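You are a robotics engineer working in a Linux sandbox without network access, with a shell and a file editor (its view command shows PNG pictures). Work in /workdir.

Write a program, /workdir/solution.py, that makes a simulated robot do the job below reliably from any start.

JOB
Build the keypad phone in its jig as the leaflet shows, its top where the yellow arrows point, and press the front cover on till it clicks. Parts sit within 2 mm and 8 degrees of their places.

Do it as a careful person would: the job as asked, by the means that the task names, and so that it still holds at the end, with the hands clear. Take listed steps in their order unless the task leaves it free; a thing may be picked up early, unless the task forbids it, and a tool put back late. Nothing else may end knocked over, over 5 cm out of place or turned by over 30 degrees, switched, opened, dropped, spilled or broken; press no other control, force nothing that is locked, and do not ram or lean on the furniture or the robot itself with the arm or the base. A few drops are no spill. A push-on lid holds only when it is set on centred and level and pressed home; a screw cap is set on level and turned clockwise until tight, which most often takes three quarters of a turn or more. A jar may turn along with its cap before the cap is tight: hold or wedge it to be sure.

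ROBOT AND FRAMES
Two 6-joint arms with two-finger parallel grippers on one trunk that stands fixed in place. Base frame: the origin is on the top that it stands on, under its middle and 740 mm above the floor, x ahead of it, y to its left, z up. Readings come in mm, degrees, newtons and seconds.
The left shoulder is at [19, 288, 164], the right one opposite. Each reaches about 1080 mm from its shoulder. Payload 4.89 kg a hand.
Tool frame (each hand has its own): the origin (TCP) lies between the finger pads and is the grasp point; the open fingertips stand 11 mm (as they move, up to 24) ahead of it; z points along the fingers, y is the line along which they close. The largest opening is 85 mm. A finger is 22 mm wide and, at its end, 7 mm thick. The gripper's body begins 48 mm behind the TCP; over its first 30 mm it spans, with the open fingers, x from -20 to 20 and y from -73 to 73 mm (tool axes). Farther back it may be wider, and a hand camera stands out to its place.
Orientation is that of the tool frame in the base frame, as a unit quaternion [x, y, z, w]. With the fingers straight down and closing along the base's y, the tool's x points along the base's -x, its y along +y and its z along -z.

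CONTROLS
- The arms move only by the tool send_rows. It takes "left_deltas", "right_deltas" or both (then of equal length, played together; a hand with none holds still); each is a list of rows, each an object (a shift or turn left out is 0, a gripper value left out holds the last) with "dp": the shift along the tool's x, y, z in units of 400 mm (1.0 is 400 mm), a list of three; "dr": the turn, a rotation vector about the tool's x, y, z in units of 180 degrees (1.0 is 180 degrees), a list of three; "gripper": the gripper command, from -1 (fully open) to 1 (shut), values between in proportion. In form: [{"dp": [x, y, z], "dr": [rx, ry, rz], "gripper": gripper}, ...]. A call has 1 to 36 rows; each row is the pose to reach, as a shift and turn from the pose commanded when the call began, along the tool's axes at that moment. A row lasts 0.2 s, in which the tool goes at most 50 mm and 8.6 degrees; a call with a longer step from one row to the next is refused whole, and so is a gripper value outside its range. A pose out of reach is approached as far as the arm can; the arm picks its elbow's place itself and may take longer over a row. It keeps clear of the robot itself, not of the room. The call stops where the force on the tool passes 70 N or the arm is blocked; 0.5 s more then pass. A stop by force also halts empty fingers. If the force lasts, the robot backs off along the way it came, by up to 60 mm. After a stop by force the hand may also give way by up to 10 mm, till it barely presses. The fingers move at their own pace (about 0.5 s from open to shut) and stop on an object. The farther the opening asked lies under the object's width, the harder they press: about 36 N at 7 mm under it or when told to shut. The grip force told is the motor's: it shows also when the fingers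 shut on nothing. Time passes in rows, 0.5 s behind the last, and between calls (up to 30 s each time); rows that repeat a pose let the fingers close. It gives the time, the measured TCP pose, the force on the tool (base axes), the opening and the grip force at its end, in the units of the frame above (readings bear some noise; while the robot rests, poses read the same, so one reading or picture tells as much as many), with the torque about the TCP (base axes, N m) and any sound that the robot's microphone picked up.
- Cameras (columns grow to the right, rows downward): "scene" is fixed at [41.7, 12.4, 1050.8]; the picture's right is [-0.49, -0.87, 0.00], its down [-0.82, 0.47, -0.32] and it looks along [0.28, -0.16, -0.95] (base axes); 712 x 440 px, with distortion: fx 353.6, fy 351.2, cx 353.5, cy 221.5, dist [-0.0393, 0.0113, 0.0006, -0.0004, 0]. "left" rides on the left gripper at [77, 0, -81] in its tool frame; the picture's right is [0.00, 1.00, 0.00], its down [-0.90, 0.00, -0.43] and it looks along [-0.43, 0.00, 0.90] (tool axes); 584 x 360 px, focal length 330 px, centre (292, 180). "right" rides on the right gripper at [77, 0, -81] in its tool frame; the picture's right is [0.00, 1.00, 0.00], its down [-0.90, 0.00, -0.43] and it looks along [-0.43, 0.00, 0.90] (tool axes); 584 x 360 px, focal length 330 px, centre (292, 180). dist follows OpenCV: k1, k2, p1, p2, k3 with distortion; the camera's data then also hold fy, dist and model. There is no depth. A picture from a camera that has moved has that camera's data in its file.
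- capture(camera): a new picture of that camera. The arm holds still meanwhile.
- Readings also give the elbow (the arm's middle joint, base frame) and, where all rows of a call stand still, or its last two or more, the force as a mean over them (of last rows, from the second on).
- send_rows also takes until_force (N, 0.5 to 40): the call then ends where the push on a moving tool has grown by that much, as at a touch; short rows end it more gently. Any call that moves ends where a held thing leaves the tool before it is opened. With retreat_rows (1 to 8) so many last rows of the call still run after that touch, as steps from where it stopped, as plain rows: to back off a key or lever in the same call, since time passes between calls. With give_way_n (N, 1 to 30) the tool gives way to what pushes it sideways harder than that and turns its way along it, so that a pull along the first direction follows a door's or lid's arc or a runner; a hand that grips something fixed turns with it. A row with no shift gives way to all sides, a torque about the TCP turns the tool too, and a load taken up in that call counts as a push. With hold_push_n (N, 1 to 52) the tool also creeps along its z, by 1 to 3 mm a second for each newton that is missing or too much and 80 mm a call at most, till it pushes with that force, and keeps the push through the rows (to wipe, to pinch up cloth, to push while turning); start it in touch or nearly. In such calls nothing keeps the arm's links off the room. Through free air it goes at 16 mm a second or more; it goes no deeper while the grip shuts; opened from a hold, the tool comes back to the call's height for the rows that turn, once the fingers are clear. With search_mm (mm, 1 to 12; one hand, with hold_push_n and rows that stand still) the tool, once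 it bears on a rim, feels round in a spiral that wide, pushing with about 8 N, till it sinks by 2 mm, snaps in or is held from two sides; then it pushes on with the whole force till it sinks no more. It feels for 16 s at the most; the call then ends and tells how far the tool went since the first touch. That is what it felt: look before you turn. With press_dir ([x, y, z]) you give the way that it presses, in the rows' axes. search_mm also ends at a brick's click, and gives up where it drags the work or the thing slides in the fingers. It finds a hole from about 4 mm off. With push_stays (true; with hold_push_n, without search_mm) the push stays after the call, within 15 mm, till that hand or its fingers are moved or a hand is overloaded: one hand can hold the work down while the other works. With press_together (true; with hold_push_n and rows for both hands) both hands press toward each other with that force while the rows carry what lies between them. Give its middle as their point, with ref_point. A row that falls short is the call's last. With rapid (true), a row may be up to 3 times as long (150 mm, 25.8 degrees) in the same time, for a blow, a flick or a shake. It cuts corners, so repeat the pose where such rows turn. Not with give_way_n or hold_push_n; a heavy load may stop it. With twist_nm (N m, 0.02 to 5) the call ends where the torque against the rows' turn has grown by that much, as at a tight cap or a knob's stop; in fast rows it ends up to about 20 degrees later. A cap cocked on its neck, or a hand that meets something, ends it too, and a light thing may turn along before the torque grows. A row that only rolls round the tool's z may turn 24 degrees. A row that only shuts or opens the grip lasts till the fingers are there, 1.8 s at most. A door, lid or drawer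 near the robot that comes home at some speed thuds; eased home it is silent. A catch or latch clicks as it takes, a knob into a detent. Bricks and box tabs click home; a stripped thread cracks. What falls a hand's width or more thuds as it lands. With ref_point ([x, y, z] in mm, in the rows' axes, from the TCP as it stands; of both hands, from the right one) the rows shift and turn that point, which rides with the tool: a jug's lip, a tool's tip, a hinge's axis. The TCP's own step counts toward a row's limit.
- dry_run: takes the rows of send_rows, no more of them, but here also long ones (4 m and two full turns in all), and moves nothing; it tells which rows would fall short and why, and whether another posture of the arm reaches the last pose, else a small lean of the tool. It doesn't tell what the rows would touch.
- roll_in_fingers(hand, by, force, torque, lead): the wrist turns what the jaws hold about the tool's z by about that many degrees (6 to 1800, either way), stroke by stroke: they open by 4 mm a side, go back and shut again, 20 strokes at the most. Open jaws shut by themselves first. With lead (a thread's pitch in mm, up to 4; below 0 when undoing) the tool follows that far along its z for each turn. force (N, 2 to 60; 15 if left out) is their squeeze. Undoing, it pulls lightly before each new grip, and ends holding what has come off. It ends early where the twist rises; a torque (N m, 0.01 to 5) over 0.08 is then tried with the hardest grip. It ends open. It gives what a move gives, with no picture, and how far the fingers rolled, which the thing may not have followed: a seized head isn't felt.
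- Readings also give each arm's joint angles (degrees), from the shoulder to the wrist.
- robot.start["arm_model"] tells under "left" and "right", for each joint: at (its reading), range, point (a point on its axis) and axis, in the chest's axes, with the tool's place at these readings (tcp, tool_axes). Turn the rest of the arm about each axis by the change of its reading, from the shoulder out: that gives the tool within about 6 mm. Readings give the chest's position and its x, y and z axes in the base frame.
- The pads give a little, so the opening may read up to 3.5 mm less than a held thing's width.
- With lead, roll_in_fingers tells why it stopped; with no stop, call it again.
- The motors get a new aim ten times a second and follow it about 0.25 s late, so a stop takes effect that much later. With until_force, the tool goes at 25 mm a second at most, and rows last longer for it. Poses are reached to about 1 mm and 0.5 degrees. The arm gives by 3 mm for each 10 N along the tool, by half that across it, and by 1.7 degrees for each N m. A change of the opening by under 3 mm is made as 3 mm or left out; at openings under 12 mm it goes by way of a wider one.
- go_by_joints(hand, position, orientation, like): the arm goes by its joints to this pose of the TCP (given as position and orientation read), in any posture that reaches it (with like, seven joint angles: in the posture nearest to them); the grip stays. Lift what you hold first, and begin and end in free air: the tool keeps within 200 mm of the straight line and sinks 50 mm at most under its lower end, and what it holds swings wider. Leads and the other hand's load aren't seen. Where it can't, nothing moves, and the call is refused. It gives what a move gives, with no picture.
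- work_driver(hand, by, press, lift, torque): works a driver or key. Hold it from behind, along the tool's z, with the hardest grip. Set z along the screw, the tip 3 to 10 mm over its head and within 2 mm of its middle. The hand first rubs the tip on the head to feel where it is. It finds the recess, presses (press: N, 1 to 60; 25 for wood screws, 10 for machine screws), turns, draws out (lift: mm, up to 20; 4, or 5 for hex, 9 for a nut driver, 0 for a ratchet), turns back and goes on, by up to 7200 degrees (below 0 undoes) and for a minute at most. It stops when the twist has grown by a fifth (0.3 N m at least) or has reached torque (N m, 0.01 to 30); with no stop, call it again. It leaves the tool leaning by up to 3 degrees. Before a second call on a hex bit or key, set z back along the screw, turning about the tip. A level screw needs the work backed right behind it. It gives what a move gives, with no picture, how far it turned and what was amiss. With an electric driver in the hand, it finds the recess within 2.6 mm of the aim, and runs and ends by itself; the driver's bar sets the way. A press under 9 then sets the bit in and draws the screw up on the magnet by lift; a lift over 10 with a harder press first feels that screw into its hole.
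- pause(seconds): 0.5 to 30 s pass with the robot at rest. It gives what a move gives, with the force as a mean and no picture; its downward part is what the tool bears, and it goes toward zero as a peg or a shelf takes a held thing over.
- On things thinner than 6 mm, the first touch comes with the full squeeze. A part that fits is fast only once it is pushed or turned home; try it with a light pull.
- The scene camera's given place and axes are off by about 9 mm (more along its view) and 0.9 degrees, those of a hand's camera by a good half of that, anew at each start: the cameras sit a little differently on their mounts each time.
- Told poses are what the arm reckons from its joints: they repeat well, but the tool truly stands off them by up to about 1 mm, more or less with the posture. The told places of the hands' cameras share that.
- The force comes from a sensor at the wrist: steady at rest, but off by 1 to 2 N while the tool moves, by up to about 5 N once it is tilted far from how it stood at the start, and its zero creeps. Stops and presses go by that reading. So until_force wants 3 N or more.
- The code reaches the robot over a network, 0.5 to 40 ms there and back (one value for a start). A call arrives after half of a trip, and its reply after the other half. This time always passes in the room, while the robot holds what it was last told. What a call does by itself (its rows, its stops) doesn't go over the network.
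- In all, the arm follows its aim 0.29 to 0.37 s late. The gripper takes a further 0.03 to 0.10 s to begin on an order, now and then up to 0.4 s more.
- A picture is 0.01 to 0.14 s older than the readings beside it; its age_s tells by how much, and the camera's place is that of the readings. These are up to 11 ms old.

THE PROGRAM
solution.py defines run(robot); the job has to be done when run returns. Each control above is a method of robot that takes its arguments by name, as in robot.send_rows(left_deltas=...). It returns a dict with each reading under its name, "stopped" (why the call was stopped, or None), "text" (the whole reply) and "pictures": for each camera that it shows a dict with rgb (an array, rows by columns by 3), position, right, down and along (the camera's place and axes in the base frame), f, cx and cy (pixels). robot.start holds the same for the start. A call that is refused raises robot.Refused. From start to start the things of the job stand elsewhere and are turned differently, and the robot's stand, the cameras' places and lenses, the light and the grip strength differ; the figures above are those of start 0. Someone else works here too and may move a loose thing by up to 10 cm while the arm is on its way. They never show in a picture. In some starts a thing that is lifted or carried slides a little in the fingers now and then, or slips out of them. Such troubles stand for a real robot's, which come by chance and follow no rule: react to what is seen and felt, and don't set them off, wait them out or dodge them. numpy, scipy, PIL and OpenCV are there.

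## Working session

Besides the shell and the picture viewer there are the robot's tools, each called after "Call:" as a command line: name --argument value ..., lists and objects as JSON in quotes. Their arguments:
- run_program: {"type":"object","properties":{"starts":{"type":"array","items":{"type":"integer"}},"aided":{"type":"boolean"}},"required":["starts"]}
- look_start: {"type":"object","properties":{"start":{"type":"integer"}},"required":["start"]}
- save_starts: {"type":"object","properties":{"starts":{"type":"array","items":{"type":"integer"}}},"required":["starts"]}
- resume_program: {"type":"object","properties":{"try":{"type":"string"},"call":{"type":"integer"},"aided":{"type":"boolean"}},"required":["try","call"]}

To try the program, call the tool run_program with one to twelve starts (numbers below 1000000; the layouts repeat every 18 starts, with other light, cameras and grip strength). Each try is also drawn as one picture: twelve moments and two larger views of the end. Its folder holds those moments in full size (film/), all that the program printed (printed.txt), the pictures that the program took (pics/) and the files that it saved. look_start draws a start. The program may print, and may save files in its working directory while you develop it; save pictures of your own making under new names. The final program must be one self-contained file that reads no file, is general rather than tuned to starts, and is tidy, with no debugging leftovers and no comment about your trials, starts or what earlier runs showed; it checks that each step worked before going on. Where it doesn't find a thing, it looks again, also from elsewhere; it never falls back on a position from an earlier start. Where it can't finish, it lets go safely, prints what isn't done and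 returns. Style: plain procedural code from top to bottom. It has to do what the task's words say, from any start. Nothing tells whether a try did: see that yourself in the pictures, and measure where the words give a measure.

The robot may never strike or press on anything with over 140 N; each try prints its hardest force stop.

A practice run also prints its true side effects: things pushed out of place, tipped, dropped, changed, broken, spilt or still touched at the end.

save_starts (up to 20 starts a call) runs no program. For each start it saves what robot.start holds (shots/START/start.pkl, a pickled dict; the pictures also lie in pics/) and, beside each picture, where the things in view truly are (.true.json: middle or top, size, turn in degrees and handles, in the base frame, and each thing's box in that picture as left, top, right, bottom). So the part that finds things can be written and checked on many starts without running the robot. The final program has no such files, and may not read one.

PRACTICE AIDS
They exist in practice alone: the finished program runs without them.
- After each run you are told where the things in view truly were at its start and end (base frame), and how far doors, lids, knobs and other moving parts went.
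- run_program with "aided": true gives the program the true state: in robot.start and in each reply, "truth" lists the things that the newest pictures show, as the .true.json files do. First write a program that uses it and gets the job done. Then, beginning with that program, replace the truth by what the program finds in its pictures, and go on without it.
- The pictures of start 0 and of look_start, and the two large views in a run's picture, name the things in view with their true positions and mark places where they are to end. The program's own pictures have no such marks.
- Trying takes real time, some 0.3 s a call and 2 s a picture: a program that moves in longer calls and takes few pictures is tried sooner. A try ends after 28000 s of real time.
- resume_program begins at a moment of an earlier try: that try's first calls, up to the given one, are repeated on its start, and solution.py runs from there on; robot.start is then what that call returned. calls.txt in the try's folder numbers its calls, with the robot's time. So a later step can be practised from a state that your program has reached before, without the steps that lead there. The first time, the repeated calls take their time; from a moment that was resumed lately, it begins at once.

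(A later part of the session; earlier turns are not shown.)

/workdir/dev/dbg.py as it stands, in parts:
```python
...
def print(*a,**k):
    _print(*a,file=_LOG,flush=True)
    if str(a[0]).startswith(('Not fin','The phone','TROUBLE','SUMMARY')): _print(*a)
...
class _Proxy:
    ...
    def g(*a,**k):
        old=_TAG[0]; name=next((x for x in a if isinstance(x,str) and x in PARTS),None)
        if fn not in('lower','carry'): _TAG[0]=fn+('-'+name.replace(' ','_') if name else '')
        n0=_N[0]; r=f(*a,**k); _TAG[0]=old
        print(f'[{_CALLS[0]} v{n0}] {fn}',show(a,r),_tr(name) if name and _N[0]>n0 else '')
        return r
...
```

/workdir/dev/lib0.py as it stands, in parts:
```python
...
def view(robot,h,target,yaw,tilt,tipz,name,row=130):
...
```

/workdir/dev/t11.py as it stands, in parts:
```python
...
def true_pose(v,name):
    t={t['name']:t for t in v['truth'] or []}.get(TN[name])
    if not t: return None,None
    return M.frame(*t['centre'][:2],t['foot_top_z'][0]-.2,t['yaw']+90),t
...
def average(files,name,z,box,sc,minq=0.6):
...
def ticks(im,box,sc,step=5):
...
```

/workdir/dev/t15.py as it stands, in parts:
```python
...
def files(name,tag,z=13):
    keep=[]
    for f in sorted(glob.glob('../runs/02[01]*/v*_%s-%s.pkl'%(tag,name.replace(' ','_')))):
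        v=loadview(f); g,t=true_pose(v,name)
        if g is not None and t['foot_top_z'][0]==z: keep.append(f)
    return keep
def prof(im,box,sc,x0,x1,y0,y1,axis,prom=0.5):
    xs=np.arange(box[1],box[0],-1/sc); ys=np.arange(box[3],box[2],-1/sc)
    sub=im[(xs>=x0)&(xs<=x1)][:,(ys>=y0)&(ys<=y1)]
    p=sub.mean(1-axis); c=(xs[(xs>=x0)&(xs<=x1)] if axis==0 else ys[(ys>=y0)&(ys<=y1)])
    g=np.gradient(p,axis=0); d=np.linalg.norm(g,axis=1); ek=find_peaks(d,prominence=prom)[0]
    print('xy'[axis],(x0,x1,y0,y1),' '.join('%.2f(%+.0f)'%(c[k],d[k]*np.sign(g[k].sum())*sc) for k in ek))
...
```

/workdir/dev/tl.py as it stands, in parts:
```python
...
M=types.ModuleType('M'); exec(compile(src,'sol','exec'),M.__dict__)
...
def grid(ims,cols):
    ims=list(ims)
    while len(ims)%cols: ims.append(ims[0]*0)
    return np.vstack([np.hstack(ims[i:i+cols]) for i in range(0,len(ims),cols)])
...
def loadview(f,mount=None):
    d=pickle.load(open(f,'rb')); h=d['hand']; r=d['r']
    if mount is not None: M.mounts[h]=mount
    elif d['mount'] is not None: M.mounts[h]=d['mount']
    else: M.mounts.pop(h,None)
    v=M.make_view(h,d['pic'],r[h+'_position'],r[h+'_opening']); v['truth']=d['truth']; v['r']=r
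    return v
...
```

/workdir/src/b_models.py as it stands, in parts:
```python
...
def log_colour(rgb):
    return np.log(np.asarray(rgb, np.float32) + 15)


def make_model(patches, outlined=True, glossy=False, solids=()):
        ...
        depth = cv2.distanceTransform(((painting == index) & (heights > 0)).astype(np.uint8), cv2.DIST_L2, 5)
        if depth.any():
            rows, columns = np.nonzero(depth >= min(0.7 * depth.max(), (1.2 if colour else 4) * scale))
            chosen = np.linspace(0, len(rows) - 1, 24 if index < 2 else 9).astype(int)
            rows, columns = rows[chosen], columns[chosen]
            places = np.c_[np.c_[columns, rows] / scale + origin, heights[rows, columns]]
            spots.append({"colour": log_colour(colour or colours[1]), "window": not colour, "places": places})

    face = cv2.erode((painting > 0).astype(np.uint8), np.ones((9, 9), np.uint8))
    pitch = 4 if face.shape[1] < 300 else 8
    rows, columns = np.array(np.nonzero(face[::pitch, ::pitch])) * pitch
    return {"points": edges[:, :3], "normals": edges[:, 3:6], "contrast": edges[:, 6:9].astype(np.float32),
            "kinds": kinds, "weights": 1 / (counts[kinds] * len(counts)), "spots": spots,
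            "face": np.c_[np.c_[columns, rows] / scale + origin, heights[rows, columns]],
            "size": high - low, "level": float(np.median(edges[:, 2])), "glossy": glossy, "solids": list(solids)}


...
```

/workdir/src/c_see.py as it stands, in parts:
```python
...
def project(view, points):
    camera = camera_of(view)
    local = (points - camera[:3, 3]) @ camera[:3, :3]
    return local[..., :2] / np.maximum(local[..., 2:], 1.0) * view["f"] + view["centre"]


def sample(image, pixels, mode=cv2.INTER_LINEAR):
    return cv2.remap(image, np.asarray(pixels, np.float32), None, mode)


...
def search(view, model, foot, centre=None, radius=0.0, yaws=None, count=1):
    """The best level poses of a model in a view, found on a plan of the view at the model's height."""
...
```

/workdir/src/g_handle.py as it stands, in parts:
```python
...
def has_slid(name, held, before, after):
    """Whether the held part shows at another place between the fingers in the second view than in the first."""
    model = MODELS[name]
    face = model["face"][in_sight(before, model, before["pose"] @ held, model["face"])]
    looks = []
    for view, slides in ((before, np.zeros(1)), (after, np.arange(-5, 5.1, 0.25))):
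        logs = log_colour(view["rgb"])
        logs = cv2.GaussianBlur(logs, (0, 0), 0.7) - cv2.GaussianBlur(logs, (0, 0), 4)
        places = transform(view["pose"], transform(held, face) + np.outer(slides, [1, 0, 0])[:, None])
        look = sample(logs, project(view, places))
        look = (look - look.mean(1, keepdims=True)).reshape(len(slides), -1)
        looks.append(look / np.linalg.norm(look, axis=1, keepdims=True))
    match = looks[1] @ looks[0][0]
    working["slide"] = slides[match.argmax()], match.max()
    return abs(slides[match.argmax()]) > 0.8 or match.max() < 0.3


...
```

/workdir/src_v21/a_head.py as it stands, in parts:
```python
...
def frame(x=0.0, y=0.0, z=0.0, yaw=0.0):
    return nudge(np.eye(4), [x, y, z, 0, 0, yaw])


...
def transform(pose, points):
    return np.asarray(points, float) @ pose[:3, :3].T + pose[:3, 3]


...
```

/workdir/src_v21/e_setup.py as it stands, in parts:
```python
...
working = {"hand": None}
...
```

Call:
run_program --starts '[0,1,3,6,11,17]' --aided true

```text
start 0: the program ran to its end; ended at 853 s after 781 calls; force stops 0; side effects: none; picture: runs/022_start0/film.png
truly, at the start (base frame, mm): rear shell middle [263.0, 45.0, 19.0], turned -83.0 degrees; flat battery middle [213.0, 211.0, 16.0], turned -83.0 degrees; round loudspeaker middle [275.0, 243.0, 16.0], turned -83.0 degrees; main board middle [254.0, 125.0, 14.0], turned -83.0 degrees; display middle [245.0, -350.0, 15.0], turned -94.0 degrees; call key strip middle [241.0, -411.0, 16.0], turned -94.0 degrees; number keypad middle [320.0, -355.0, 16.0], turned -94.0 degrees; front cover middle [285.0, -272.0, 10.0], turned -94.0 degrees; leaflet middle [590.0, -148.0, 133.0], turned -89.0 degrees; parts board middle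 [277.0, 138.0, 7.0], turned -83.0 degrees
truly, at the end (base frame, mm): rear shell middle [322.0, -100.0, 28.0], turned -90.0 degrees; main board middle [321.0, -100.0, 31.0], turned -91.0 degrees; display middle [344.0, -101.0, 32.0], turned -90.0 degrees; call key strip middle [310.0, -100.0, 34.0], turned -90.0 degrees; number keypad middle [282.0, -100.0, 34.0], turned -91.0 degrees; front cover middle [322.0, -100.0, 31.0], turned -90.0 degrees; leaflet middle [590.0, -148.0, 133.0], turned -89.0 degrees; parts board middle [277.0, 138.0, 7.0], turned -83.0 degrees; parts board middle [301.0, -335.0, 7.0], turned -94.0 degrees
The phone is built and its cover has clicked home.

start 1: the program ran to its end; ended at 980 s after 929 calls; force stops 0; side effects: none; picture: runs/022_start1/film.png
truly, at the start (base frame, mm): rear shell middle [261.0, 66.0, 19.0], turned -60.0 degrees; flat battery middle [151.0, 199.0, 16.0], turned -60.0 degrees; round loudspeaker middle [195.0, 253.0, 16.0], turned -60.0 degrees; main board middle [222.0, 136.0, 14.0], turned -60.0 degrees; display middle [238.0, -260.0, 15.0], turned -99.0 degrees; earpiece middle [302.0, -333.0, 15.0], turned -99.0 degrees; call key strip middle [228.0, -321.0, 16.0], turned -99.0 degrees; number keypad middle [312.0, -272.0, 16.0], turned -99.0 degrees; front cover middle [286.0, -187.0, 10.0], turned -99.0 degrees; leaflet middle [548.0, 18.0, 133.0], turned -91.0 degrees; parts board middle [295.0, -251.0, 7.0], turned -99.0 degrees
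truly, at the end (base frame, mm): rear shell middle [322.0, -50.0, 28.0], turned -90.0 degrees; main board middle [322.0, -51.0, 31.0], turned -90.0 degrees; display middle [345.0, -51.0, 32.0], turned -90.0 degrees; call key strip middle [311.0, -51.0, 34.0], turned -90.0 degrees; number keypad middle [283.0, -51.0, 34.0], turned -90.0 degrees; front cover middle [322.0, -50.0, 31.0], turned -90.0 degrees; leaflet middle [548.0, 18.0, 133.0], turned -91.0 degrees; parts board middle [295.0, -251.0, 7.0], turned -99.0 degrees; parts board middle [238.0, 158.0, 7.0], turned -61.0 degrees
The phone is built and its cover has clicked home.

start 3: the program ran to its end; ended at 1048 s after 944 calls; force stops 0; side effects: none; picture: runs/022_start3/film.png
truly, at the start (base frame, mm): rear shell middle [210.0, 144.0, 19.0], turned -98.0 degrees; flat battery middle [203.0, 317.0, 16.0], turned -98.0 degrees; round loudspeaker middle [270.0, 333.0, 16.0], turned -98.0 degrees; main board middle [221.0, 224.0, 14.0], turned -98.0 degrees; display middle [185.0, -203.0, 15.0], turned -97.0 degrees; call key strip middle [177.0, -265.0, 16.0], turned -97.0 degrees; number keypad middle [259.0, -212.0, 16.0], turned -97.0 degrees; front cover middle [295.0, -112.0, 10.0], turned 79.0 degrees; leaflet middle [585.0, -29.0, 133.0], turned -99.0 degrees; parts board middle [241.0, -192.0, 7.0], turned -97.0 degrees
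truly, at the end (base frame, mm): rear shell middle [322.0, 0.0, 28.0], turned -90.0 degrees; main board middle [321.0, 0.0, 31.0], turned -90.0 degrees; display middle [344.0, 0.0, 32.0], turned -90.0 degrees; call key strip middle [311.0, 0.0, 34.0], turned -90.0 degrees; number keypad middle [283.0, 0.0, 34.0], turned -90.0 degrees; front cover middle [322.0, 0.0, 31.0], turned -90.0 degrees; parts board middle [241.0, -192.0, 7.0], turned -97.0 degrees; leaflet middle [585.0, -29.0, 133.0], turned -99.0 degrees; parts board middle [247.0, 230.0, 7.0], turned -98.0 degrees
The phone is built and its cover has clicked home.

start 6: the program ran to its end; ended at 861 s after 722 calls; force stops 0; side effects: none; picture: runs/022_start6/film.png
truly, at the start (base frame, mm): rear shell middle [195.0, 9.0, 19.0], turned -87.0 degrees; flat battery middle [155.0, 177.0, 16.0], turned -87.0 degrees; round loudspeaker middle [219.0, 205.0, 16.0], turned -87.0 degrees; main board middle [190.0, 88.0, 14.0], turned -87.0 degrees; display middle [262.0, -353.0, 15.0], turned -72.0 degrees; call key strip middle [281.0, -412.0, 16.0], turned -72.0 degrees; number keypad middle [334.0, -330.0, 16.0], turned -72.0 degrees; front cover middle [253.0, -253.0, 10.0], turned -107.0 degrees; leaflet middle [583.0, -147.0, 133.0], turned -95.0 degrees; parts board middle [309.0, -319.0, 7.0], turned -72.0 degrees
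truly, at the end (base frame, mm): rear shell middle [322.0, -99.0, 28.0], turned -90.0 degrees; main board middle [322.0, -100.0, 31.0], turned -90.0 degrees; display middle [345.0, -99.0, 32.0], turned -90.0 degrees; call key strip middle [312.0, -100.0, 34.0], turned -89.0 degrees; number keypad middle [284.0, -100.0, 34.0], turned -90.0 degrees; front cover middle [322.0, -99.0, 31.0], turned -90.0 degrees; leaflet middle [583.0, -147.0, 133.0], turned -95.0 degrees; parts board middle [309.0, -319.0, 7.0], turned -72.0 degrees; parts board middle [215.0, 100.0, 7.0], turned -87.0 degrees
The phone is built and its cover has clicked home.

start 11: the program ran to its end; ended at 879 s after 769 calls; force stops 0; side effects: none; picture: runs/022_start11/film.png
truly, at the start (base frame, mm): rear shell middle [262.0, 169.0, 19.0], turned -87.0 degrees; flat battery middle [222.0, 337.0, 16.0], turned -87.0 degrees; round loudspeaker middle [286.0, 366.0, 16.0], turned -87.0 degrees; main board middle [257.0, 249.0, 14.0], turned -87.0 degrees; display middle [275.0, -267.0, 15.0], turned -88.0 degrees; earpiece middle [352.0, -327.0, 15.0], turned -88.0 degrees; call key strip middle [277.0, -329.0, 16.0], turned -88.0 degrees; number keypad middle [350.0, -265.0, 16.0], turned -88.0 degrees; front cover middle [377.0, -167.0, 10.0], turned 118.0 degrees; leaflet middle [592.0, -65.0, 133.0], turned -80.0 degrees; parts board middle [329.0, -247.0, 7.0], turned -88.0 degrees
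truly, at the end (base frame, mm): rear shell middle [322.0, 0.0, 28.0], turned -90.0 degrees; main board middle [322.0, 0.0, 31.0], turned -90.0 degrees; display middle [346.0, -1.0, 32.0], turned -90.0 degrees; call key strip middle [312.0, -1.0, 34.0], turned -90.0 degrees; number keypad middle [284.0, 0.0, 34.0], turned -90.0 degrees; front cover middle [322.0, 0.0, 31.0], turned -90.0 degrees; leaflet middle [592.0, -65.0, 133.0], turned -80.0 degrees; parts board middle [329.0, -247.0, 7.0], turned -88.0 degrees; parts board middle [282.0, 260.0, 7.0], turned -87.0 degrees
The phone is built and its cover has clicked home.

start 17: the program ran to its end; ended at 957 s after 807 calls; force stops 0; side effects: none; picture: runs/022_start17/film.png
truly, at the start (base frame, mm): rear shell middle [238.0, 150.0, 19.0], turned -115.0 degrees; flat battery middle [282.0, 317.0, 16.0], turned -115.0 degrees; round loudspeaker middle [352.0, 312.0, 16.0], turned -115.0 degrees; square camera middle [333.0, 271.0, 16.0], turned -115.0 degrees; torch lamp middle [343.0, 151.0, 16.0], turned -115.0 degrees; headphone socket middle [364.0, 196.0, 16.0], turned -115.0 degrees; charging socket middle [385.0, 242.0, 16.0], turned -115.0 degrees; vibration motor middle [406.0, 287.0, 16.0], turned -115.0 degrees; main board middle [272.0, 223.0, 14.0], turned -115.0 degrees; display middle [156.0, -216.0, 15.0], turned -103.0 degrees; call key strip middle [142.0, -277.0, 16.0], turned -103.0 degrees; number keypad middle [229.0, -233.0, 16.0], turned -103.0 degrees; front cover middle [293.0, -117.0, 10.0], turned 91.0 degrees; leaflet middle [579.0, 28.0, 133.0], turned -90.0 degrees; parts board middle [299.0, 221.0, 7.0], turned -115.0 degrees
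truly, at the end (base frame, mm): rear shell middle [322.0, 0.0, 28.0], turned -90.0 degrees; main board middle [322.0, 1.0, 31.0], turned -90.0 degrees; display middle [346.0, 1.0, 32.0], turned -90.0 degrees; call key strip middle [312.0, 1.0, 34.0], turned -90.0 degrees; number keypad middle [284.0, 1.0, 34.0], turned -90.0 degrees; front cover middle [322.0, 0.0, 31.0], turned -90.0 degrees; leaflet middle [579.0, 28.0, 133.0], turned -90.0 degrees; parts board middle [299.0, 221.0, 7.0], turned -115.0 degrees; parts board middle [213.0, -211.0, 7.0], turned -103.0 degrees
The phone is built and its cover has clicked home.
```

```bash
cd /workdir && cat > dev/st.py <<'E1'
# statistics over logs: st.py 'runs/022*'
import sys,glob,re,collections,numpy as np
np.set_printoptions(precision=2,suppress=True,linewidth=200)
F=collections.defaultdict(list);P=collections.defaultdict(list);S=collections.defaultdict(list);E=collections.defaultdict(list);Q=collections.defaultdict(list)
for run in sorted(glob.glob(sys.argv[1])):
    L=open(run+'/log.txt').read(); ev=[]
    for m in re.finditer(r'----------- (.*?)\n(.*?)(?=\[\d+\] -----------|\Z)',L,re.S):
        n,b=m.groups(); seq=''; state='pick'
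        for l in b.split('\n'):
            k=re.match(r'\[\d+ v\d+\] (\w+) (.*)',l)
            if 'left the tool' in l: seq+=' DROP'
            elif 'stopped' in l: seq+=' STOP'
            if 'refine:' in l: Q[n].append(float(l.split()[-1]))
            if not k: continue
            f,r=k.groups()
            if f=='feel_top':
                v=r[len(n)+1:].split()[0]
                if v!='None' and state in('pick','press'): (P if state=='pick' else F)[n].append(float(v))
                if state!='pick' and n!='front cover' and (v=='None' or abs(float(v))>0.7 or state=='again'): seq+=' h'+v
                if state=='press': state='again'
                if n=='front cover' and state!='pick': seq+=' c'+v
            if f=='pick':
                state='press'
                if r.startswith('None'): seq+=' NOPICK'; state='pick'
            if f=='has_slid':
                x=re.match(r'(\w+) \((.*?), (.*?)\)',r); S[n].append((float(x[2]),float(x[3])))
                if x[1]=='True': seq+=f' SLID({x[2]},{float(x[3]):.2f})'
            if f=='examine' and '-> None' in r: seq+=' unseen'
            if f=='survey': seq+=' survey'
            if f=='choose_grip':
                state='pick'; seq+=' G' if r.split()[1]=='0)' else ' G'+r.split()[1]
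            if f=='note_placed': E[n].append([float(x) for x in re.search(r'\[(.*?)\]',r)[1].split()])
        if seq.strip()!='G' and not re.fullmatch(r' G c\S+',seq): ev.append(n+':'+seq)
    print(run.split('/')[-1],'OK' if 'The phone is' in L else 'FAIL '+''.join(re.findall('(?:Not fin|TROUBLE).{0,60}',L)),'|',' | '.join(ev))
if len(sys.argv)>2:
    for n in S:
        f=np.array(F[n]); s=np.array(S[n]); e=np.array(E[n] or [[0]*6])
        print(f'{n:17s} pickz {np.mean(P[n]):+.2f}/{np.std(P[n]):.2f} q{min(Q[n]):.2f} seatz {np.median(f):+.2f} [{f.min():+.1f} {f.max():+.1f}] slide {np.abs(s[:,0]).max():.2f} ncc {s[:,1].min():.2f} err mean {e.mean(0)[[0,1,2,5]]} max {abs(e).max(0)[[0,1,2,5]]}')
E1
python3 dev/st.py 'runs/022*' 1
```

```text
022_start0 OK | headphone socket: G NOPICK G | call key strip: G G h1.59 h1.59 h1.69 h1.79 h0.29 | front cover: G c1.55 DROP
022_start1 OK | torch: G SLID(1.50,0.45) G SLID(1.50,0.60) G SLID(2.75,0.46) G SLID(1.25,0.53) G | headphone socket: G NOPICK G | motor: G SLID(-1.00,0.95) G | earpiece: G DROP | call key strip: G NOPICK G | front cover: G c1.25 DROP
022_start11 OK | headphone socket: G DROP | charging socket: unseen G | earpiece: G DROP h-0.72 h-1.12 DROP G | call key strip: G h1.59 h1.39 h0.09 | front cover: G c1.35 DROP
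022_start17 OK | charging socket: unseen G | earpiece: G DROP | call key strip: G G h1.29 h0.39 | front cover: unseen unseen unseen unseen survey G c1.65 DROP
022_start3 OK | display: G h-0.70 G h-0.80 h-0.70 G | earpiece: G DROP h0.78 DROP h-0.72 h-0.82 G h-1.02 DROP h-0.92 DROP G NOPICK G | front cover: G c1.55 DROP
022_start6 OK | earpiece: G DROP | call key strip: G h1.49 h1.59 h0.29 | front cover: G c1.35 DROP
rear shell        pickz +0.29/0.17 q0.76 seatz +0.10 [+0.1 +0.3] slide 0.00 ncc 0.89 err mean [ 0.17  0.17 -0.07 -0.  ] max [0.45 0.35 0.41 0.21]
battery           pickz +0.30/0.44 q0.85 seatz +0.07 [-0.2 +0.2] slide 0.00 ncc 0.95 err mean [-0.43  0.33  0.13 -0.35] max [0.89 0.45 0.37 0.73]
loudspeaker       pickz +0.13/0.54 q0.93 seatz +0.05 [-0.2 +0.3] slide 0.00 ncc 0.97 err mean [ 0.14 -0.01  0.05  0.03] max [0.59 0.55 0.33 0.4 ]
camera            pickz -0.26/0.30 q0.69 seatz -0.23 [-0.5 +0.1] slide 0.00 ncc 0.89 err mean [-0.18  0.15  0.16 -0.29] max [0.61 0.61 0.51 1.15]
torch             pickz -0.38/0.45 q0.72 seatz -0.28 [-0.4 +0.1] slide 2.75 ncc 0.45 err mean [0.24 0.2  0.1  0.02] max [0.71 1.06 0.89 0.94]
headphone socket  pickz -0.12/0.41 q0.11 seatz +0.03 [-0.3 +0.1] slide 0.00 ncc 0.86 err mean [-1.07  0.15  0.27 -0.45] max [1.55 0.73 0.81 1.16]
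charging socket   pickz +0.02/0.31 q0.69 seatz -0.18 [-0.4 +0.1] slide 0.25 ncc 0.74 err mean [-0.23  0.14  0.2   0.16] max [0.74 0.55 0.7  1.26]
motor             pickz -0.16/0.42 q0.75 seatz -0.28 [-0.4 +0.1] slide 1.00 ncc 0.94 err mean [-0.1   0.26 -0.22 -0.35] max [1.   0.83 0.65 1.51]
main board        pickz -0.42/0.43 q0.69 seatz -0.29 [-0.6 +0.0] slide 0.00 ncc 0.93 err mean [-0.06  0.06  0.06 -0.13] max [0.33 0.32 0.5  0.65]
display           pickz -0.21/0.27 q0.59 seatz -0.60 [-0.8 -0.5] slide 0.00 ncc 0.91 err mean [-0.01 -0.2  -0.18  0.14] max [0.56 0.53 0.33 0.5 ]
earpiece          pickz -0.28/0.35 q0.58 seatz -0.52 [-1.0 +0.8] slide 0.00 ncc 0.95 err mean [ 0.13 -0.53 -0.26  0.57] max [0.5  1.02 1.05 3.65]
call key strip    pickz +1.03/0.43 q0.47 seatz +1.29 [+0.2 +1.6] slide 0.25 ncc 0.55 err mean [-0.09 -0.18 -0.01 -0.2 ] max [0.56 1.11 0.37 2.58]
keypad            pickz +0.17/0.35 q0.70 seatz +0.29 [+0.2 +0.5] slide 0.00 ncc 0.93 err mean [0.09 0.02 0.64 0.3 ] max [0.39 0.57 1.   0.62]
front cover       pickz +0.24/0.22 q0.78 seatz +1.45 [+1.2 +1.6] slide 0.25 ncc 0.55 err mean [ 0.51 -0.29  1.1  -0.08] max [1.8  0.65 1.61 0.42]
```

```bash
cd /workdir && sec(){ awk "/----------- $2/,/=========== $2/" runs/$1/log.txt | cut -c1-200; }; sec 022_start1 torch | grep -v "lower\|choose\|support" | head -24;  sec 022_start1 motor | grep "slid"; sec 022_start0 headphone | head -9; sec 022_start17 "front cover" | head -9; sec 022_start6 earpiece | tail -9
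```

```text
[273] ----------- torch
[282 v63] examine torch guess <321.23 152.75 13.00 | 28.8 t0.0> -> <321.13 152.53 13.43 | 29.4 t0.0>  TRUE [321.0, 153.0, 16.0] 30 t0 z[13.0, 18.0]
[287 v65] feel_top torch -0.52 F [-0.6, -0.1, 0.5] TRUE [321.0, 153.0, 16.0] 30 t0 z[13.0, 18.0] 
      refine: hand-frame shift [0.25 0.05] yaw 0.6 q 0.91
[293 v65] pick <2.91 0.00 -25.78 | -90.0 t0.0> opening 9.2 f 27.9  TRUE [321.0, 153.0, 16.0] 30 t0 z[13.0, 18.0]
[297 v68] has_slid True (1.50, 0.4456515) opening 9.2 at <372.89 -40.83 37.92 | -1.1 t0.3> TRUE [373.0, -41.0, 41.0] -2 t0 z[38.0, 44.0] 
[313 v68] examine torch guess <261.02 66.23 13.12 | 29.4 t0.0> -> <261.19 65.51 13.39 | 28.8 t0.0>  TRUE [261.0, 66.0, 16.0] 29 t0 z[13.0, 18.0]
[321 v71] feel_top torch -0.27 F [-0.2, -1.1, 1.2] 
      refine: hand-frame shift [0.29 0.14] yaw 0.5 q 0.88
[328 v71] pick <2.51 0.00 -25.19 | -90.0 t0.1> opening 8.8 f 22.1  TRUE [261.0, 65.0, 16.0] 29 t1 z[13.0, 19.0]
[332 v74] has_slid True (1.50, 0.5954896) opening 8.8 at <372.55 -41.23 37.33 | -1.4 t0.3> TRUE [373.0, -41.0, 40.0] -1 t1 z[37.0, 43.0] 
[348 v74] examine torch guess <261.02 66.23 13.12 | 28.8 t0.0> -> <260.80 65.86 14.08 | 29.1 t0.0>  TRUE [261.0, 66.0, 16.0] 29 t0 z[13.0, 18.0]
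[356 v77] feel_top torch -1.26 F [-0.8, -0.7, 0.7] 
      refine: hand-frame shift [ 0.7  -0.04] yaw 0.3 q 0.88
[366 v77] pick <2.89 0.00 -25.28 | -90.0 t0.0> opening 8.8 f 28.0  TRUE [261.0, 66.0, 16.0] 29 t0 z[13.0, 18.0]
[370 v80] has_slid True (2.75, 0.4648977) opening 8.8 at <372.50 -41.42 36.82 | -1.0 t0.3> TRUE [373.0, -42.0, 40.0] -1 t1 z[37.0, 42.0] 
[383 v80] examine torch guess <261.02 66.23 13.12 | 29.1 t0.0> -> <261.24 65.70 13.44 | 28.9 t0.0>  TRUE [261.0, 66.0, 16.0] 29 t0 z[13.0, 18.0]
[391 v83] feel_top torch -0.42 F [-1.2, 0.2, 1.0] 
      refine: hand-frame shift [ 0.36 -0.14] yaw -0.2 q 0.89
[400 v83] pick <2.53 0.00 -25.08 | -90.0 t0.1> opening 8.8 f 27.9  TRUE [261.0, 66.0, 16.0] 29 t0 z[13.0, 18.0]
[404 v86] has_slid True (1.25, 0.53411895) opening 8.8 at <372.64 -40.99 38.51 | -1.2 t0.3> TRUE [373.0, -41.0, 41.0] -1 t1 z[38.0, 44.0] 
[419 v86] examine torch guess <261.02 66.23 13.12 | 28.9 t0.0> -> <260.85 65.52 13.00 | 28.5 t0.0>  TRUE [261.0, 66.0, 16.0] 29 t0 z[13.0, 18.0]
[427 v89] feel_top torch 0.12 F [-0.5, 0.0, 1.4] 
      refine: hand-frame shift [0.04 0.03] yaw -0.0 q 0.86
[583 v120] has_slid True (-1.00, 0.9479008) opening 6.8 at <267.08 -60.99 38.72 | -1.2 t0.2> TRUE [267.0, -61.0, 40.0] -1 t0 z[37.0, 43.0] 
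[613 v126] has_slid False (0.00, 0.9580999) opening 6.8 at <268.67 -61.80 37.92 | -1.1 t0.4> TRUE [269.0, -62.0, 41.0] -1 t1 z[38.0, 44.0] 
[316] ----------- headphone socket
[319 v70] look_at_support <0.24 0.49 22.00 | 0.0 t0.0> 
[325 v71] examine headphone socket guess <345.69 151.03 13.00 | 6.4 t0.0> -> <345.64 150.98 12.88 | 5.9 t0.0>  TRUE [346.0, 151.0, 16.0] 7 t0 z[13.0, 18.0]
[326 v73] choose_grip (90, 0) 
[330 v73] feel_top headphone socket -0.20 F [0.5, -0.1, -0.1] TRUE [347.0, 151.0, 16.0] 7 t0 z[13.0, 18.0] 
      refine: hand-frame shift [-0.08  1.44] yaw 1.6 q 0.11
[333 v73] pick None opening 22.8 f 0.0  TRUE [348.0, 151.0, 16.0] 7 t0 z[13.0, 18.0]
[339 v74] examine headphone socket guess <345.64 150.98 12.88 | 5.9 t0.0> -> <348.09 151.12 12.81 | 5.9 t0.0>  TRUE [348.0, 151.0, 16.0] 7 t0 z[13.0, 18.0]
[342 v76] look_at_support <0.68 0.27 22.00 | -0.1 t0.0> 
[719] ----------- front cover
[719 v140] look_at_support <-0.61 0.59 22.00 | 0.0 t0.0> 
[723 v140] examine front cover guess <293.32 -116.87 5.00 | -178.0 t0.0> -> None  TRUE [293.0, -117.0, 10.0] -179 t5 z[0.0, 19.0]
[731 v141] examine front cover guess <199.76 167.69 5.00 | -25.9 t0.0> -> None  TRUE [293.0, -117.0, 10.0] -179 t5 z[0.0, 19.0]
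[735 v142] examine front cover guess <232.20 152.93 5.00 | 157.1 t0.0> -> None  TRUE [293.0, -117.0, 10.0] -179 t5 z[0.0, 19.0]
[743 v143] examine front cover guess <361.84 -265.76 5.00 | 168.1 t0.0> -> None  TRUE [293.0, -117.0, 10.0] -179 t5 z[0.0, 19.0]
[761 v144] survey ('left', 6) 
[767 v150] examine front cover guess <293.06 -116.73 5.00 | -178.1 t0.0> -> <292.91 -118.12 4.09 | -178.6 t5.2>  TRUE [293.0, -117.0, 10.0] -179 t5 z[0.0, 19.0]
[768 v152] choose_grip (0, 0) 
[561 v114] lower err [-0.53  0.08 -0.27] yaw 0.07 F [-0.1, 0.2, 0.2] 
[562 v113] pick <-4.02 0.00 -24.52 | 0.0 t0.0> opening 14.0 f 26.7  TRUE [352.0, -389.0, 15.0] 17 t2 z[13.0, 17.0]
[566 v116] has_slid False (0.00, 0.97929454) opening 14.0 at <378.12 -98.90 44.37 | -1.3 t0.1> TRUE [378.0, -99.0, 47.0] -1 t2 z[45.0, 49.0] 
[571 v116] lower err [ 0.26 -0.38  1.48] yaw 0.17 F [-0.2, 0.0, 1.5] 
[576 v116] feel_top earpiece -0.52 F [0.0, 0.0, 0.9] TRUE [377.0, -101.0, 32.0] 0 t0 z[30.0, 34.0] 
[577 v116] press_home earpiece True 
[583 v116] examine earpiece guess <376.23 -100.02 30.30 | -0.1 t0.0> -> <376.36 -101.02 30.07 | -1.1 t0.0>  TRUE [377.0, -101.0, 32.0] 0 t0 z[31.0, 34.0]
[583 v118] note_placed earpiece err [ 0.14 -1.   -0.22  0.    0.   -1.05] 
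[583 v110] fit_part =========== earpiece done  TRUE [377.0, -101.0, 32.0] 0 t0 z[31.0, 34.0]
```

```bash
cd /workdir/dev && cat > t14.py <<'E1'
from tl import *
import sys
ims=[]
for f in sys.argv[1:]:
    v=loadview(glob.glob('../runs/'+f+'*.pkl')[0]); c=M.project(v,M.transform(v['pose'],[0,0,-22]))
    sc=5 if v['r'][v['hand']+'_opening']<25 else 2
    im=cv2.getRectSubPix(np.clip(v['rgb'],0,255).astype(np.uint8),(240//sc,300//sc),tuple(map(float,c)))
    im=cv2.resize(im,None,fx=sc,fy=sc,interpolation=cv2.INTER_CUBIC)
    im=(255*(im/255.)**0.7).astype(np.uint8)
    ims.append(im[::-1,::-1,::-1])
cv2.imwrite('../pics/g1.png',grid(ims,min(8,len(ims))))
E1
python3 t14.py 022_start1/v0{66,67,72,73,78,79,84,85} 022_start1/v{118,119,124,125} 022_start0/v0{73,76} 022_start6/v11{4,5}; cd ..; grep -h -A1 "refine:" runs/022*/log.txt | grep -o "shift \[.*\]" | awk '{gsub(/[\[\]]/,"");print $2,$3}' | python3 -c "
import sys,numpy as np
a=np.loadtxt(sys.stdin); print(len(a),np.percentile(abs(a),[50,80,90,95,100],axis=0).T)"; grep -h -B1 "refine:.*shift \[.* -\?[1-9]\.[0-9 ]*\]" runs/022*/log.txt | cut -c1-150; grep -n -B2 -A1 "left the tool" runs/022_start11/log.txt | cut -c1-170 | head -20
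```

```text
100 [[0.245  0.456  0.673  0.791  1.08  ]
 [0.09   0.312  0.464  0.6435 1.57  ]]
[330 v73] feel_top headphone socket -0.20 F [0.5, -0.1, -0.1] TRUE [347.0, 151.0, 16.0] 7 t0 z[13.0, 18.0] 
      refine: hand-frame shift [-0.08  1.44] yaw 1.6 q 0.11
--
[562 v117] feel_top earpiece -0.32 F [-0.1, 1.2, 2.0] TRUE [316.0, -415.0, 15.0] -4 t0 z[13.0, 17.0] 
      refine: hand-frame shift [0.34 1.57] yaw -0.1 q 0.80
--
[332 v73] feel_top headphone socket 0.36 F [0.2, 0.5, 0.7] TRUE [363.0, 197.0, 16.0] -25 t0 z[13.0, 18.0] 
      refine: hand-frame shift [-0.35  1.14] yaw -0.1 q 0.88
89-[337 v76] lower err [0.4  0.26 2.58] yaw 0.18 F [0.5, 1.2, 0.6] 
90-[342 v76] feel_top headphone socket -0.32 F [-0.6, 0.8, 0.4] TRUE [373.0, -9.0, 26.0] 0 t0 z[23.0, 29.0] 
91:      ! call 343 {'stopped': 'stopped in row 1 (right hand): the held thing left the tool; the commanded '} ([373.   -2.4  58.6]) [[0.2, 0.8, -0.4]]
92-[343 v76] press_home headphone socket True 
--
160-[533 v114] choose_grip (0, 0) 
161-[537 v114] feel_top earpiece -0.14 F [0.2, 0.1, 0.4] TRUE [352.0, -327.0, 15.0] 2 t0 z[13.0, 17.0] 
162:      ! call 538 {'stopped': 'stopped in row 1 (left hand): the held thing left the tool; the commanded p'} ([ 351.7 -326.2   45.8]) [[0.5, -0.1, -0.5]]
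163-      refine: hand-frame shift [-0.04 -0.4 ] yaw 1.0 q 0.81
--
170-[567 v117] examine earpiece guess <375.04 -0.37 30.00 | -0.8 t0.0> -> <375.44 -0.02 29.03 | -0.6 t0.0>  TRUE [375.0, 0.0, 32.0] -1 t0 z[31.0, 34.0]
171-[571 v119] feel_top earpiece -1.12 F [0.3, 0.2, 0.7] TRUE [375.0, 0.0, 32.0] -1 t0 z[30.0, 34.0] 
172:      ! call 572 {'stopped': 'stopped in row 1 (left hand): the held thing left the tool; the commanded p'} ([376.    0.3  63.2]) [[-0.1, 0.3, -0.5]]
173-[572 v119] press_home earpiece False 
--
233-[766 v150] feel_top front cover 1.35 F [0.0, 0.7, 0.8] TRUE [322.0, -1.0, 32.0] 1 t0 z[27.0, 37.0] 
234-      ! call 767 {'heard': 'snap'} ([321.4   0.2  57.7]) [[-3.9, 4.8, 29.6]]
235:      ! call 768 {'stopped': 'stopped in row 4 (left hand): the held thing left the tool; the commanded p', 'heard': 'pop'} ([321.1   0.7  60.2]) [[0.5, 0.5, -0.6]]
236-[768 v150] press_cover  
```

View /workdir/pics/g1.png

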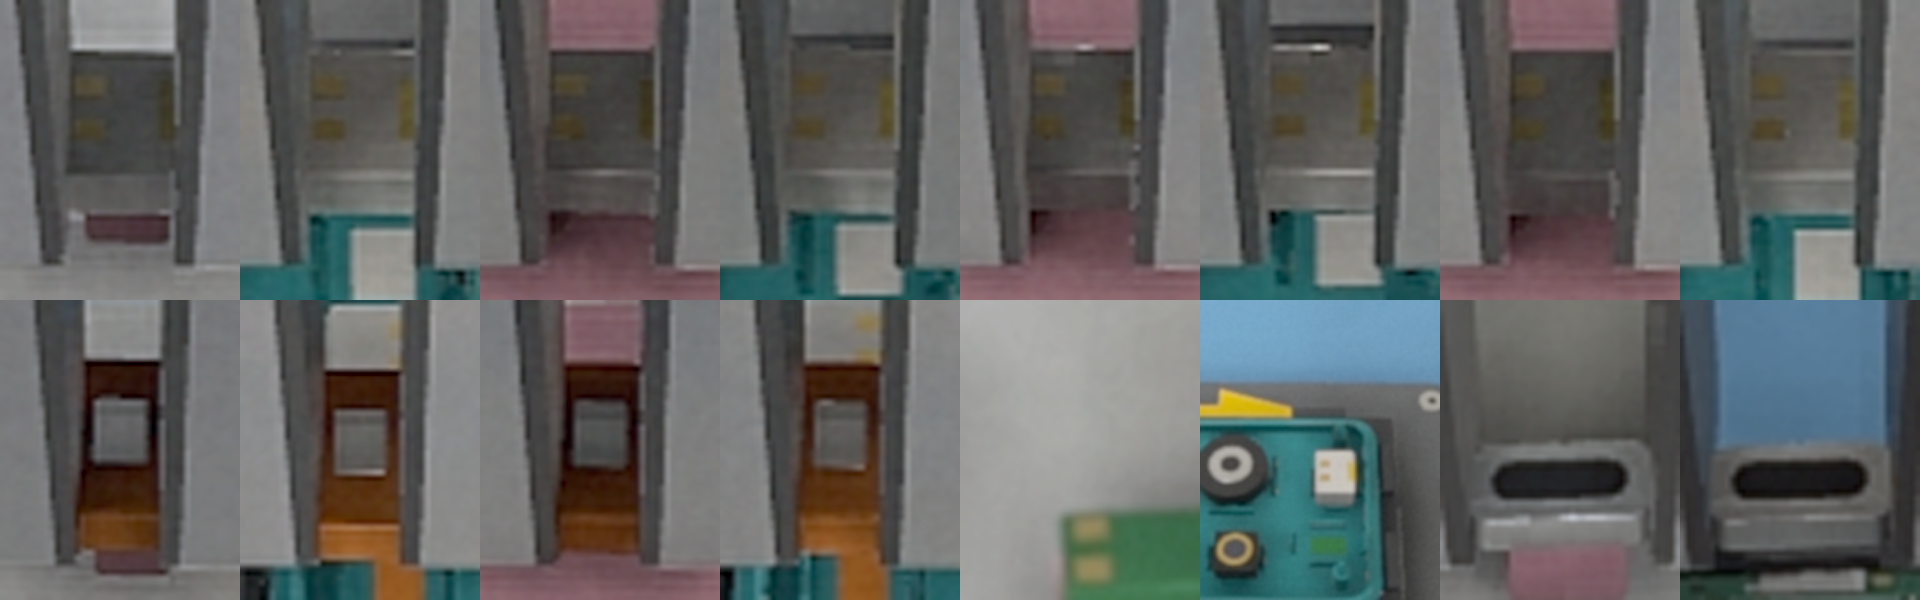

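```bash
cd /workdir && grep "heard" runs/02[12]*/log.txt | cut -c1-220; for s in 0 11; do tail -6 runs/022_start$s/log.txt | cut -c1-200; tail -7 runs/022_start$s/calls.txt | cut -c1-300; done; cat runs/022_start11/printed.txt
```

```text
runs/021_start3/log.txt:      ! call 572 {'heard': 'snap'} ([322.2  -0.9  57.9]) [[-4.2, 3.3, 30.4]]
runs/021_start6/log.txt:      ! call 600 {'heard': 'snap'} ([ 322.7 -100.5   57.4]) [[-3.5, 5.6, 31.9]]
runs/022_start0/log.txt:      ! call 779 {'heard': 'snap'} ([ 322.3 -100.9   56.5]) [[-1.2, 2.7, 29.8]]
runs/022_start1/log.txt:      ! call 927 {'heard': 'snap'} ([322.7 -50.8  58.4]) [[-6.3, 7.6, 30.2]]
runs/022_start11/log.txt:      ! call 767 {'heard': 'snap'} ([321.4   0.2  57.7]) [[-3.9, 4.8, 29.6]]
runs/022_start11/log.txt:      ! call 768 {'stopped': 'stopped in row 4 (left hand): the held thing left the tool; the commanded p', 'heard': 'pop'} ([321.1   0.7  60.2]) [[0.5, 0.5, -0.6]]
runs/022_start11/log.txt:      ! call 769 {'heard': 'snap'} ([321.1   0.9 150.2]) [[0.5, 0.6, -0.7]]
runs/022_start17/log.txt:      ! call 805 {'heard': 'snap'} ([321.9  -0.3  57.9]) [[-4.2, 3.2, 28.5]]
runs/022_start3/log.txt:      ! call 942 {'heard': 'snap'} ([322.   -0.1  55.5]) [[-3.2, 2.4, 25.4]]
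runs/022_start6/log.txt:      ! call 720 {'heard': 'snap'} ([ 322.5 -100.1   57.1]) [[-3.2, 4.1, 29.8]]
[774 v146] fit_part =========== front cover done  TRUE [322.0, -100.0, 32.0] 0 t0 z[27.0, 37.0]
[778 v153] feel_top front cover 1.55 F [-0.5, 0.4, 1.4] TRUE [322.0, -100.0, 32.0] 0 t0 z[27.0, 37.0] 
      ! call 779 {'heard': 'snap'} ([ 322.3 -100.9   56.5]) [[-1.2, 2.7, 29.8]]
      ! call 780 {'stopped': 'stopped in row 4 (left hand): the held thing left the tool; the commanded p'} ([321.2 -99.5  59. ]) [[-0.2, 0.6, 0.1]]
[780 v153] press_cover  
The phone is built and its cover has clicked home.
775 842.0 s send_rows
776 843.2 s send_rows
777 844.6 s send_rows
778 846.6 s send_rows
779 850.2 s send_rows
780 851.6 s send_rows
781 852.8 s send_rows
[766 v150] feel_top front cover 1.35 F [0.0, 0.7, 0.8] TRUE [322.0, -1.0, 32.0] 1 t0 z[27.0, 37.0] 
      ! call 767 {'heard': 'snap'} ([321.4   0.2  57.7]) [[-3.9, 4.8, 29.6]]
      ! call 768 {'stopped': 'stopped in row 4 (left hand): the held thing left the tool; the commanded p', 'heard': 'pop'} ([321.1   0.7  60.2]) [[0.5, 0.5, -0.6]]
[768 v150] press_cover  
The phone is built and its cover has clicked home.
      ! call 769 {'heard': 'snap'} ([321.1   0.9 150.2]) [[0.5, 0.6, -0.7]]
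763 867.6 s send_rows
764 868.9 s send_rows
765 870.3 s send_rows
766 872.3 s send_rows
767 876.6 s send_rows
768 877.9 s send_rows
769 878.9 s send_rows
The phone is built and its cover has clicked home.
```

```bash
cd /workdir/dev && python3 - <<'E1'
def sub(f,a,b):
    s=open(f).read(); assert s.count(a)==1,(f,a,s.count(a)); open(f,'w').write(s.replace(a,b))
G='/workdir/src/g_handle.py'
sub(G,'''        logs = log_colour(view["rgb"])
        logs = cv2.GaussianBlur(logs, (0, 0), 0.7) - cv2.GaussianBlur(logs, (0, 0), 4)
        places = transform(view["pose"], transform(held, face) + np.outer(slides, [1, 0, 0])[:, None])
        look = sample(logs, project(view, places))
        look = (look - look.mean(1, keepdims=True)).reshape(len(slides), -1)
''','''        places = transform(view["pose"], transform(held, face) + np.outer(slides, [1, 0, 0])[:, None])
        look = log_colour(sample(cv2.GaussianBlur(view["rgb"], (0, 0), 0.6), project(view, places)))
        look -= 0.6 * look.mean(2, keepdims=True)
        look = (look - shading @ (np.linalg.pinv(shading) @ look)).reshape(len(slides), -1)
''')
sub(G,'''    looks = []
''','''    shading, looks = np.c_[face[:, :2], np.ones(len(face))], []
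''')
sub('/workdir/src/b_models.py','np.ones((9, 9), np.uint8))\n    pitch','np.ones((19, 19), np.uint8))\n    pitch')
E1
cat > t19.py <<'E1'
from tl import *
import re,sys,collections
R=collections.defaultdict(list)
for run in sorted(glob.glob(sys.argv[1])):
    name=None
    for l in open(run+'/log.txt'):
        m=re.search(r'----------- (.*)',l)
        if m: name=m[1]
        m=re.search(r'pick <(\S+) (\S+) (\S+) \| (\S+) ',l)
        if m: held=M.frame(*map(float,m.groups()))
        m=re.search(r' v(\d+)\] has_slid',l)
        if m:
            n=int(m[1]); a,b=[loadview(glob.glob(f'{run}/v{k:03d}*')[0]) for k in(n-2,n-1)]
            M.has_slid(name,held,a,b); R[name].append('%+.2f/%.2f'%M.working['slide'])
for n in R: print(f'{n:17s}',' '.join(R[n]))
E1
python3 t19.py '../runs/022*'
cat > t20.py <<'E1'
from t15 import *
def fl(name,tag):
    return [f for f in sorted(glob.glob('../runs/02[12]*/v*_%s-%s.pkl'%(tag,name.replace(' ','_')))) if (lambda g:g[1] and g[1]['foot_top_z'][0]==13)(true_pose(loadview(f),name))]
sc=20; ims=[]
for name,z,h in(('call key strip',6,22),('keypad',6,22),('headphone socket',5,11)):
    box=(-h,h,-h,h); s=440/h/2*1.5
    a=average(fl(name,'pick'),name,z,box,s,0.3); ims.append(ticks(a*1.3,box,s)[:660,:660])
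    if name[0]=='c':
        for y in(11.7,0,-11.7,18): prof(a,box,s,-21,21,y-1,y+1,0)
        prof(a,box,s,-.5,1.5,-21,21,1)
    if name[0]=='k':
        for y in(15.5,18): prof(a,box,s,-21,21,y-.5,y+.5,0)
    if name[0]=='h': prof(a,box,s,-10,10,1.5,2.5,0)
cv2.imwrite('../pics/g1.png',np.hstack(ims))
E1
python3 t20.py
```

```text
rear shell        +0.00/0.98 +0.00/0.96 +0.00/0.98 +0.00/0.97 +0.00/0.97 +0.00/0.97
battery           +0.00/0.99 +0.00/0.97 +0.00/0.99 +0.00/0.95 +0.00/0.98 +0.00/0.98
loudspeaker       +0.00/0.99 +0.00/0.99 +0.00/0.99 +0.00/0.99 +0.00/0.99 +0.00/0.99
camera            +0.00/0.96 +0.00/0.96 +0.00/0.94 +0.00/0.97 +0.00/0.97 +0.00/0.97
torch             +0.00/0.90 +0.00/0.90 +0.00/0.92 +0.00/0.91 +0.00/0.93 +0.00/0.93 +0.00/0.93 +0.00/0.88 +0.00/0.89 +0.00/0.94
headphone socket  +0.00/0.96 +0.00/0.89 +0.00/0.93 +0.00/0.90 +0.00/0.88 -0.25/0.91
charging socket   +0.00/0.95 +0.00/0.96 +0.00/0.97 +0.00/0.96 +0.00/0.97 +0.00/0.97
motor             +0.00/1.00 -1.00/0.94 +0.00/0.97 +0.00/0.98 +0.00/0.97 +0.00/0.97 +0.00/0.99
main board        +0.00/0.96 +0.00/0.94 +0.00/0.96 +0.00/0.93 +0.00/0.96 +0.00/0.94
display           +0.00/0.99 +0.00/0.98 +0.00/1.00 +0.00/0.97 +0.00/0.99 +0.00/1.00 +0.00/1.00 +0.00/0.99
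earpiece          +0.00/1.00 +0.00/0.99 +0.00/1.00 +0.00/1.00 +0.00/0.98 +0.00/1.00 +0.00/0.99 +0.00/1.00 +0.00/1.00
call key strip    +0.00/0.97 +0.00/0.91 +0.00/0.91 +0.00/0.98 +0.00/0.92 +0.25/0.95 +0.00/0.96
keypad            +0.00/0.97 +0.00/0.97 +0.00/0.96 +0.00/0.95 +0.00/0.98 +0.00/0.97
front cover       +0.00/0.94 +0.25/0.94 +0.00/0.62 +0.25/0.78 +0.25/0.83 +0.25/0.90
call key strip 11 views
x (-21, 21, 10.7, 12.7) 12.20(-12) 7.73(-13) 4.80(-120) -3.53(+14) -4.53(-27) -6.53(+31) -8.47(+73) -9.80(-76) -10.67(+20) -12.20(+15) -14.47(+15)
x (-21, 21, -1, 1) 11.67(-20) 8.27(-12) 4.80(-175) 3.87(+14) 2.20(+113) 0.47(-21) -0.40(-120) -3.60(+12) -4.40(-27) -5.93(-15) -6.67(+66) -7.33(-21) -8.27(+50) -8.87(+68) -9.60(-106) -12.60(+37) -17.80(+18) -18.40(-9) -20.00(+15) -20.47(+19) -20.93(+24)
x (-21, 21, -12.7, -10.7) 12.40(+31) 4.87(-205) -3.40(+11) -4.33(-18) -6.00(-44) -6.60(+69) -8.67(+50) -9.47(-63) -11.80(+15) -14.80(+17)
x (-21, 21, 17, 19) 12.33(-12) 3.07(-37) -0.20(-9) -4.93(+9) -8.60(+26) -9.67(-15) -10.27(+11) -14.13(+10)
y (-0.5, 1.5, -21, 21) 18.60(-56) 17.13(-33) 6.20(-51) 4.73(+22) 2.80(+135) 1.93(-65) 1.00(+53) -0.53(+24) -1.07(-31) -2.47(-75) -6.67(+45) -17.07(+131) -18.33(+68)
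keypad 9 views
x (-21, 21, 15.0, 16.0) 19.73(-14) 17.93(-21) 16.07(+35) 15.07(-364) 13.80(+18) 9.87(+10) 8.33(-87) 7.33(+186) 6.67(-91) 3.00(-10) 0.20(-88) -0.80(+167) -1.47(-81) -2.33(+14) -6.00(+11) -7.80(-96) -8.73(+181) -9.33(-62) -15.20(+26) -15.93(-27) -16.60(+28) -18.27(+238) -19.00(-41)
x (-21, 21, 17.5, 18.5) 15.47(-15) 12.80(-110) 10.53(-25) 9.07(-31) 7.67(-19) 5.33(-12) 2.73(+10) 1.60(-11) 0.40(-14) -2.80(+9) -4.07(-15) -7.07(+14) -8.73(+29) -9.47(-11) -10.60(+12) -12.67(+9) -14.60(+24) -16.53(+30) -17.87(+48) -18.80(+19) -19.40(-13) -20.27(+22)
headphone socket 14 views
x (-10, 10, 1.5, 2.5) 9.33(+23) 6.93(-133) -3.03(+173) -5.57(-180) -6.87(+227)
```

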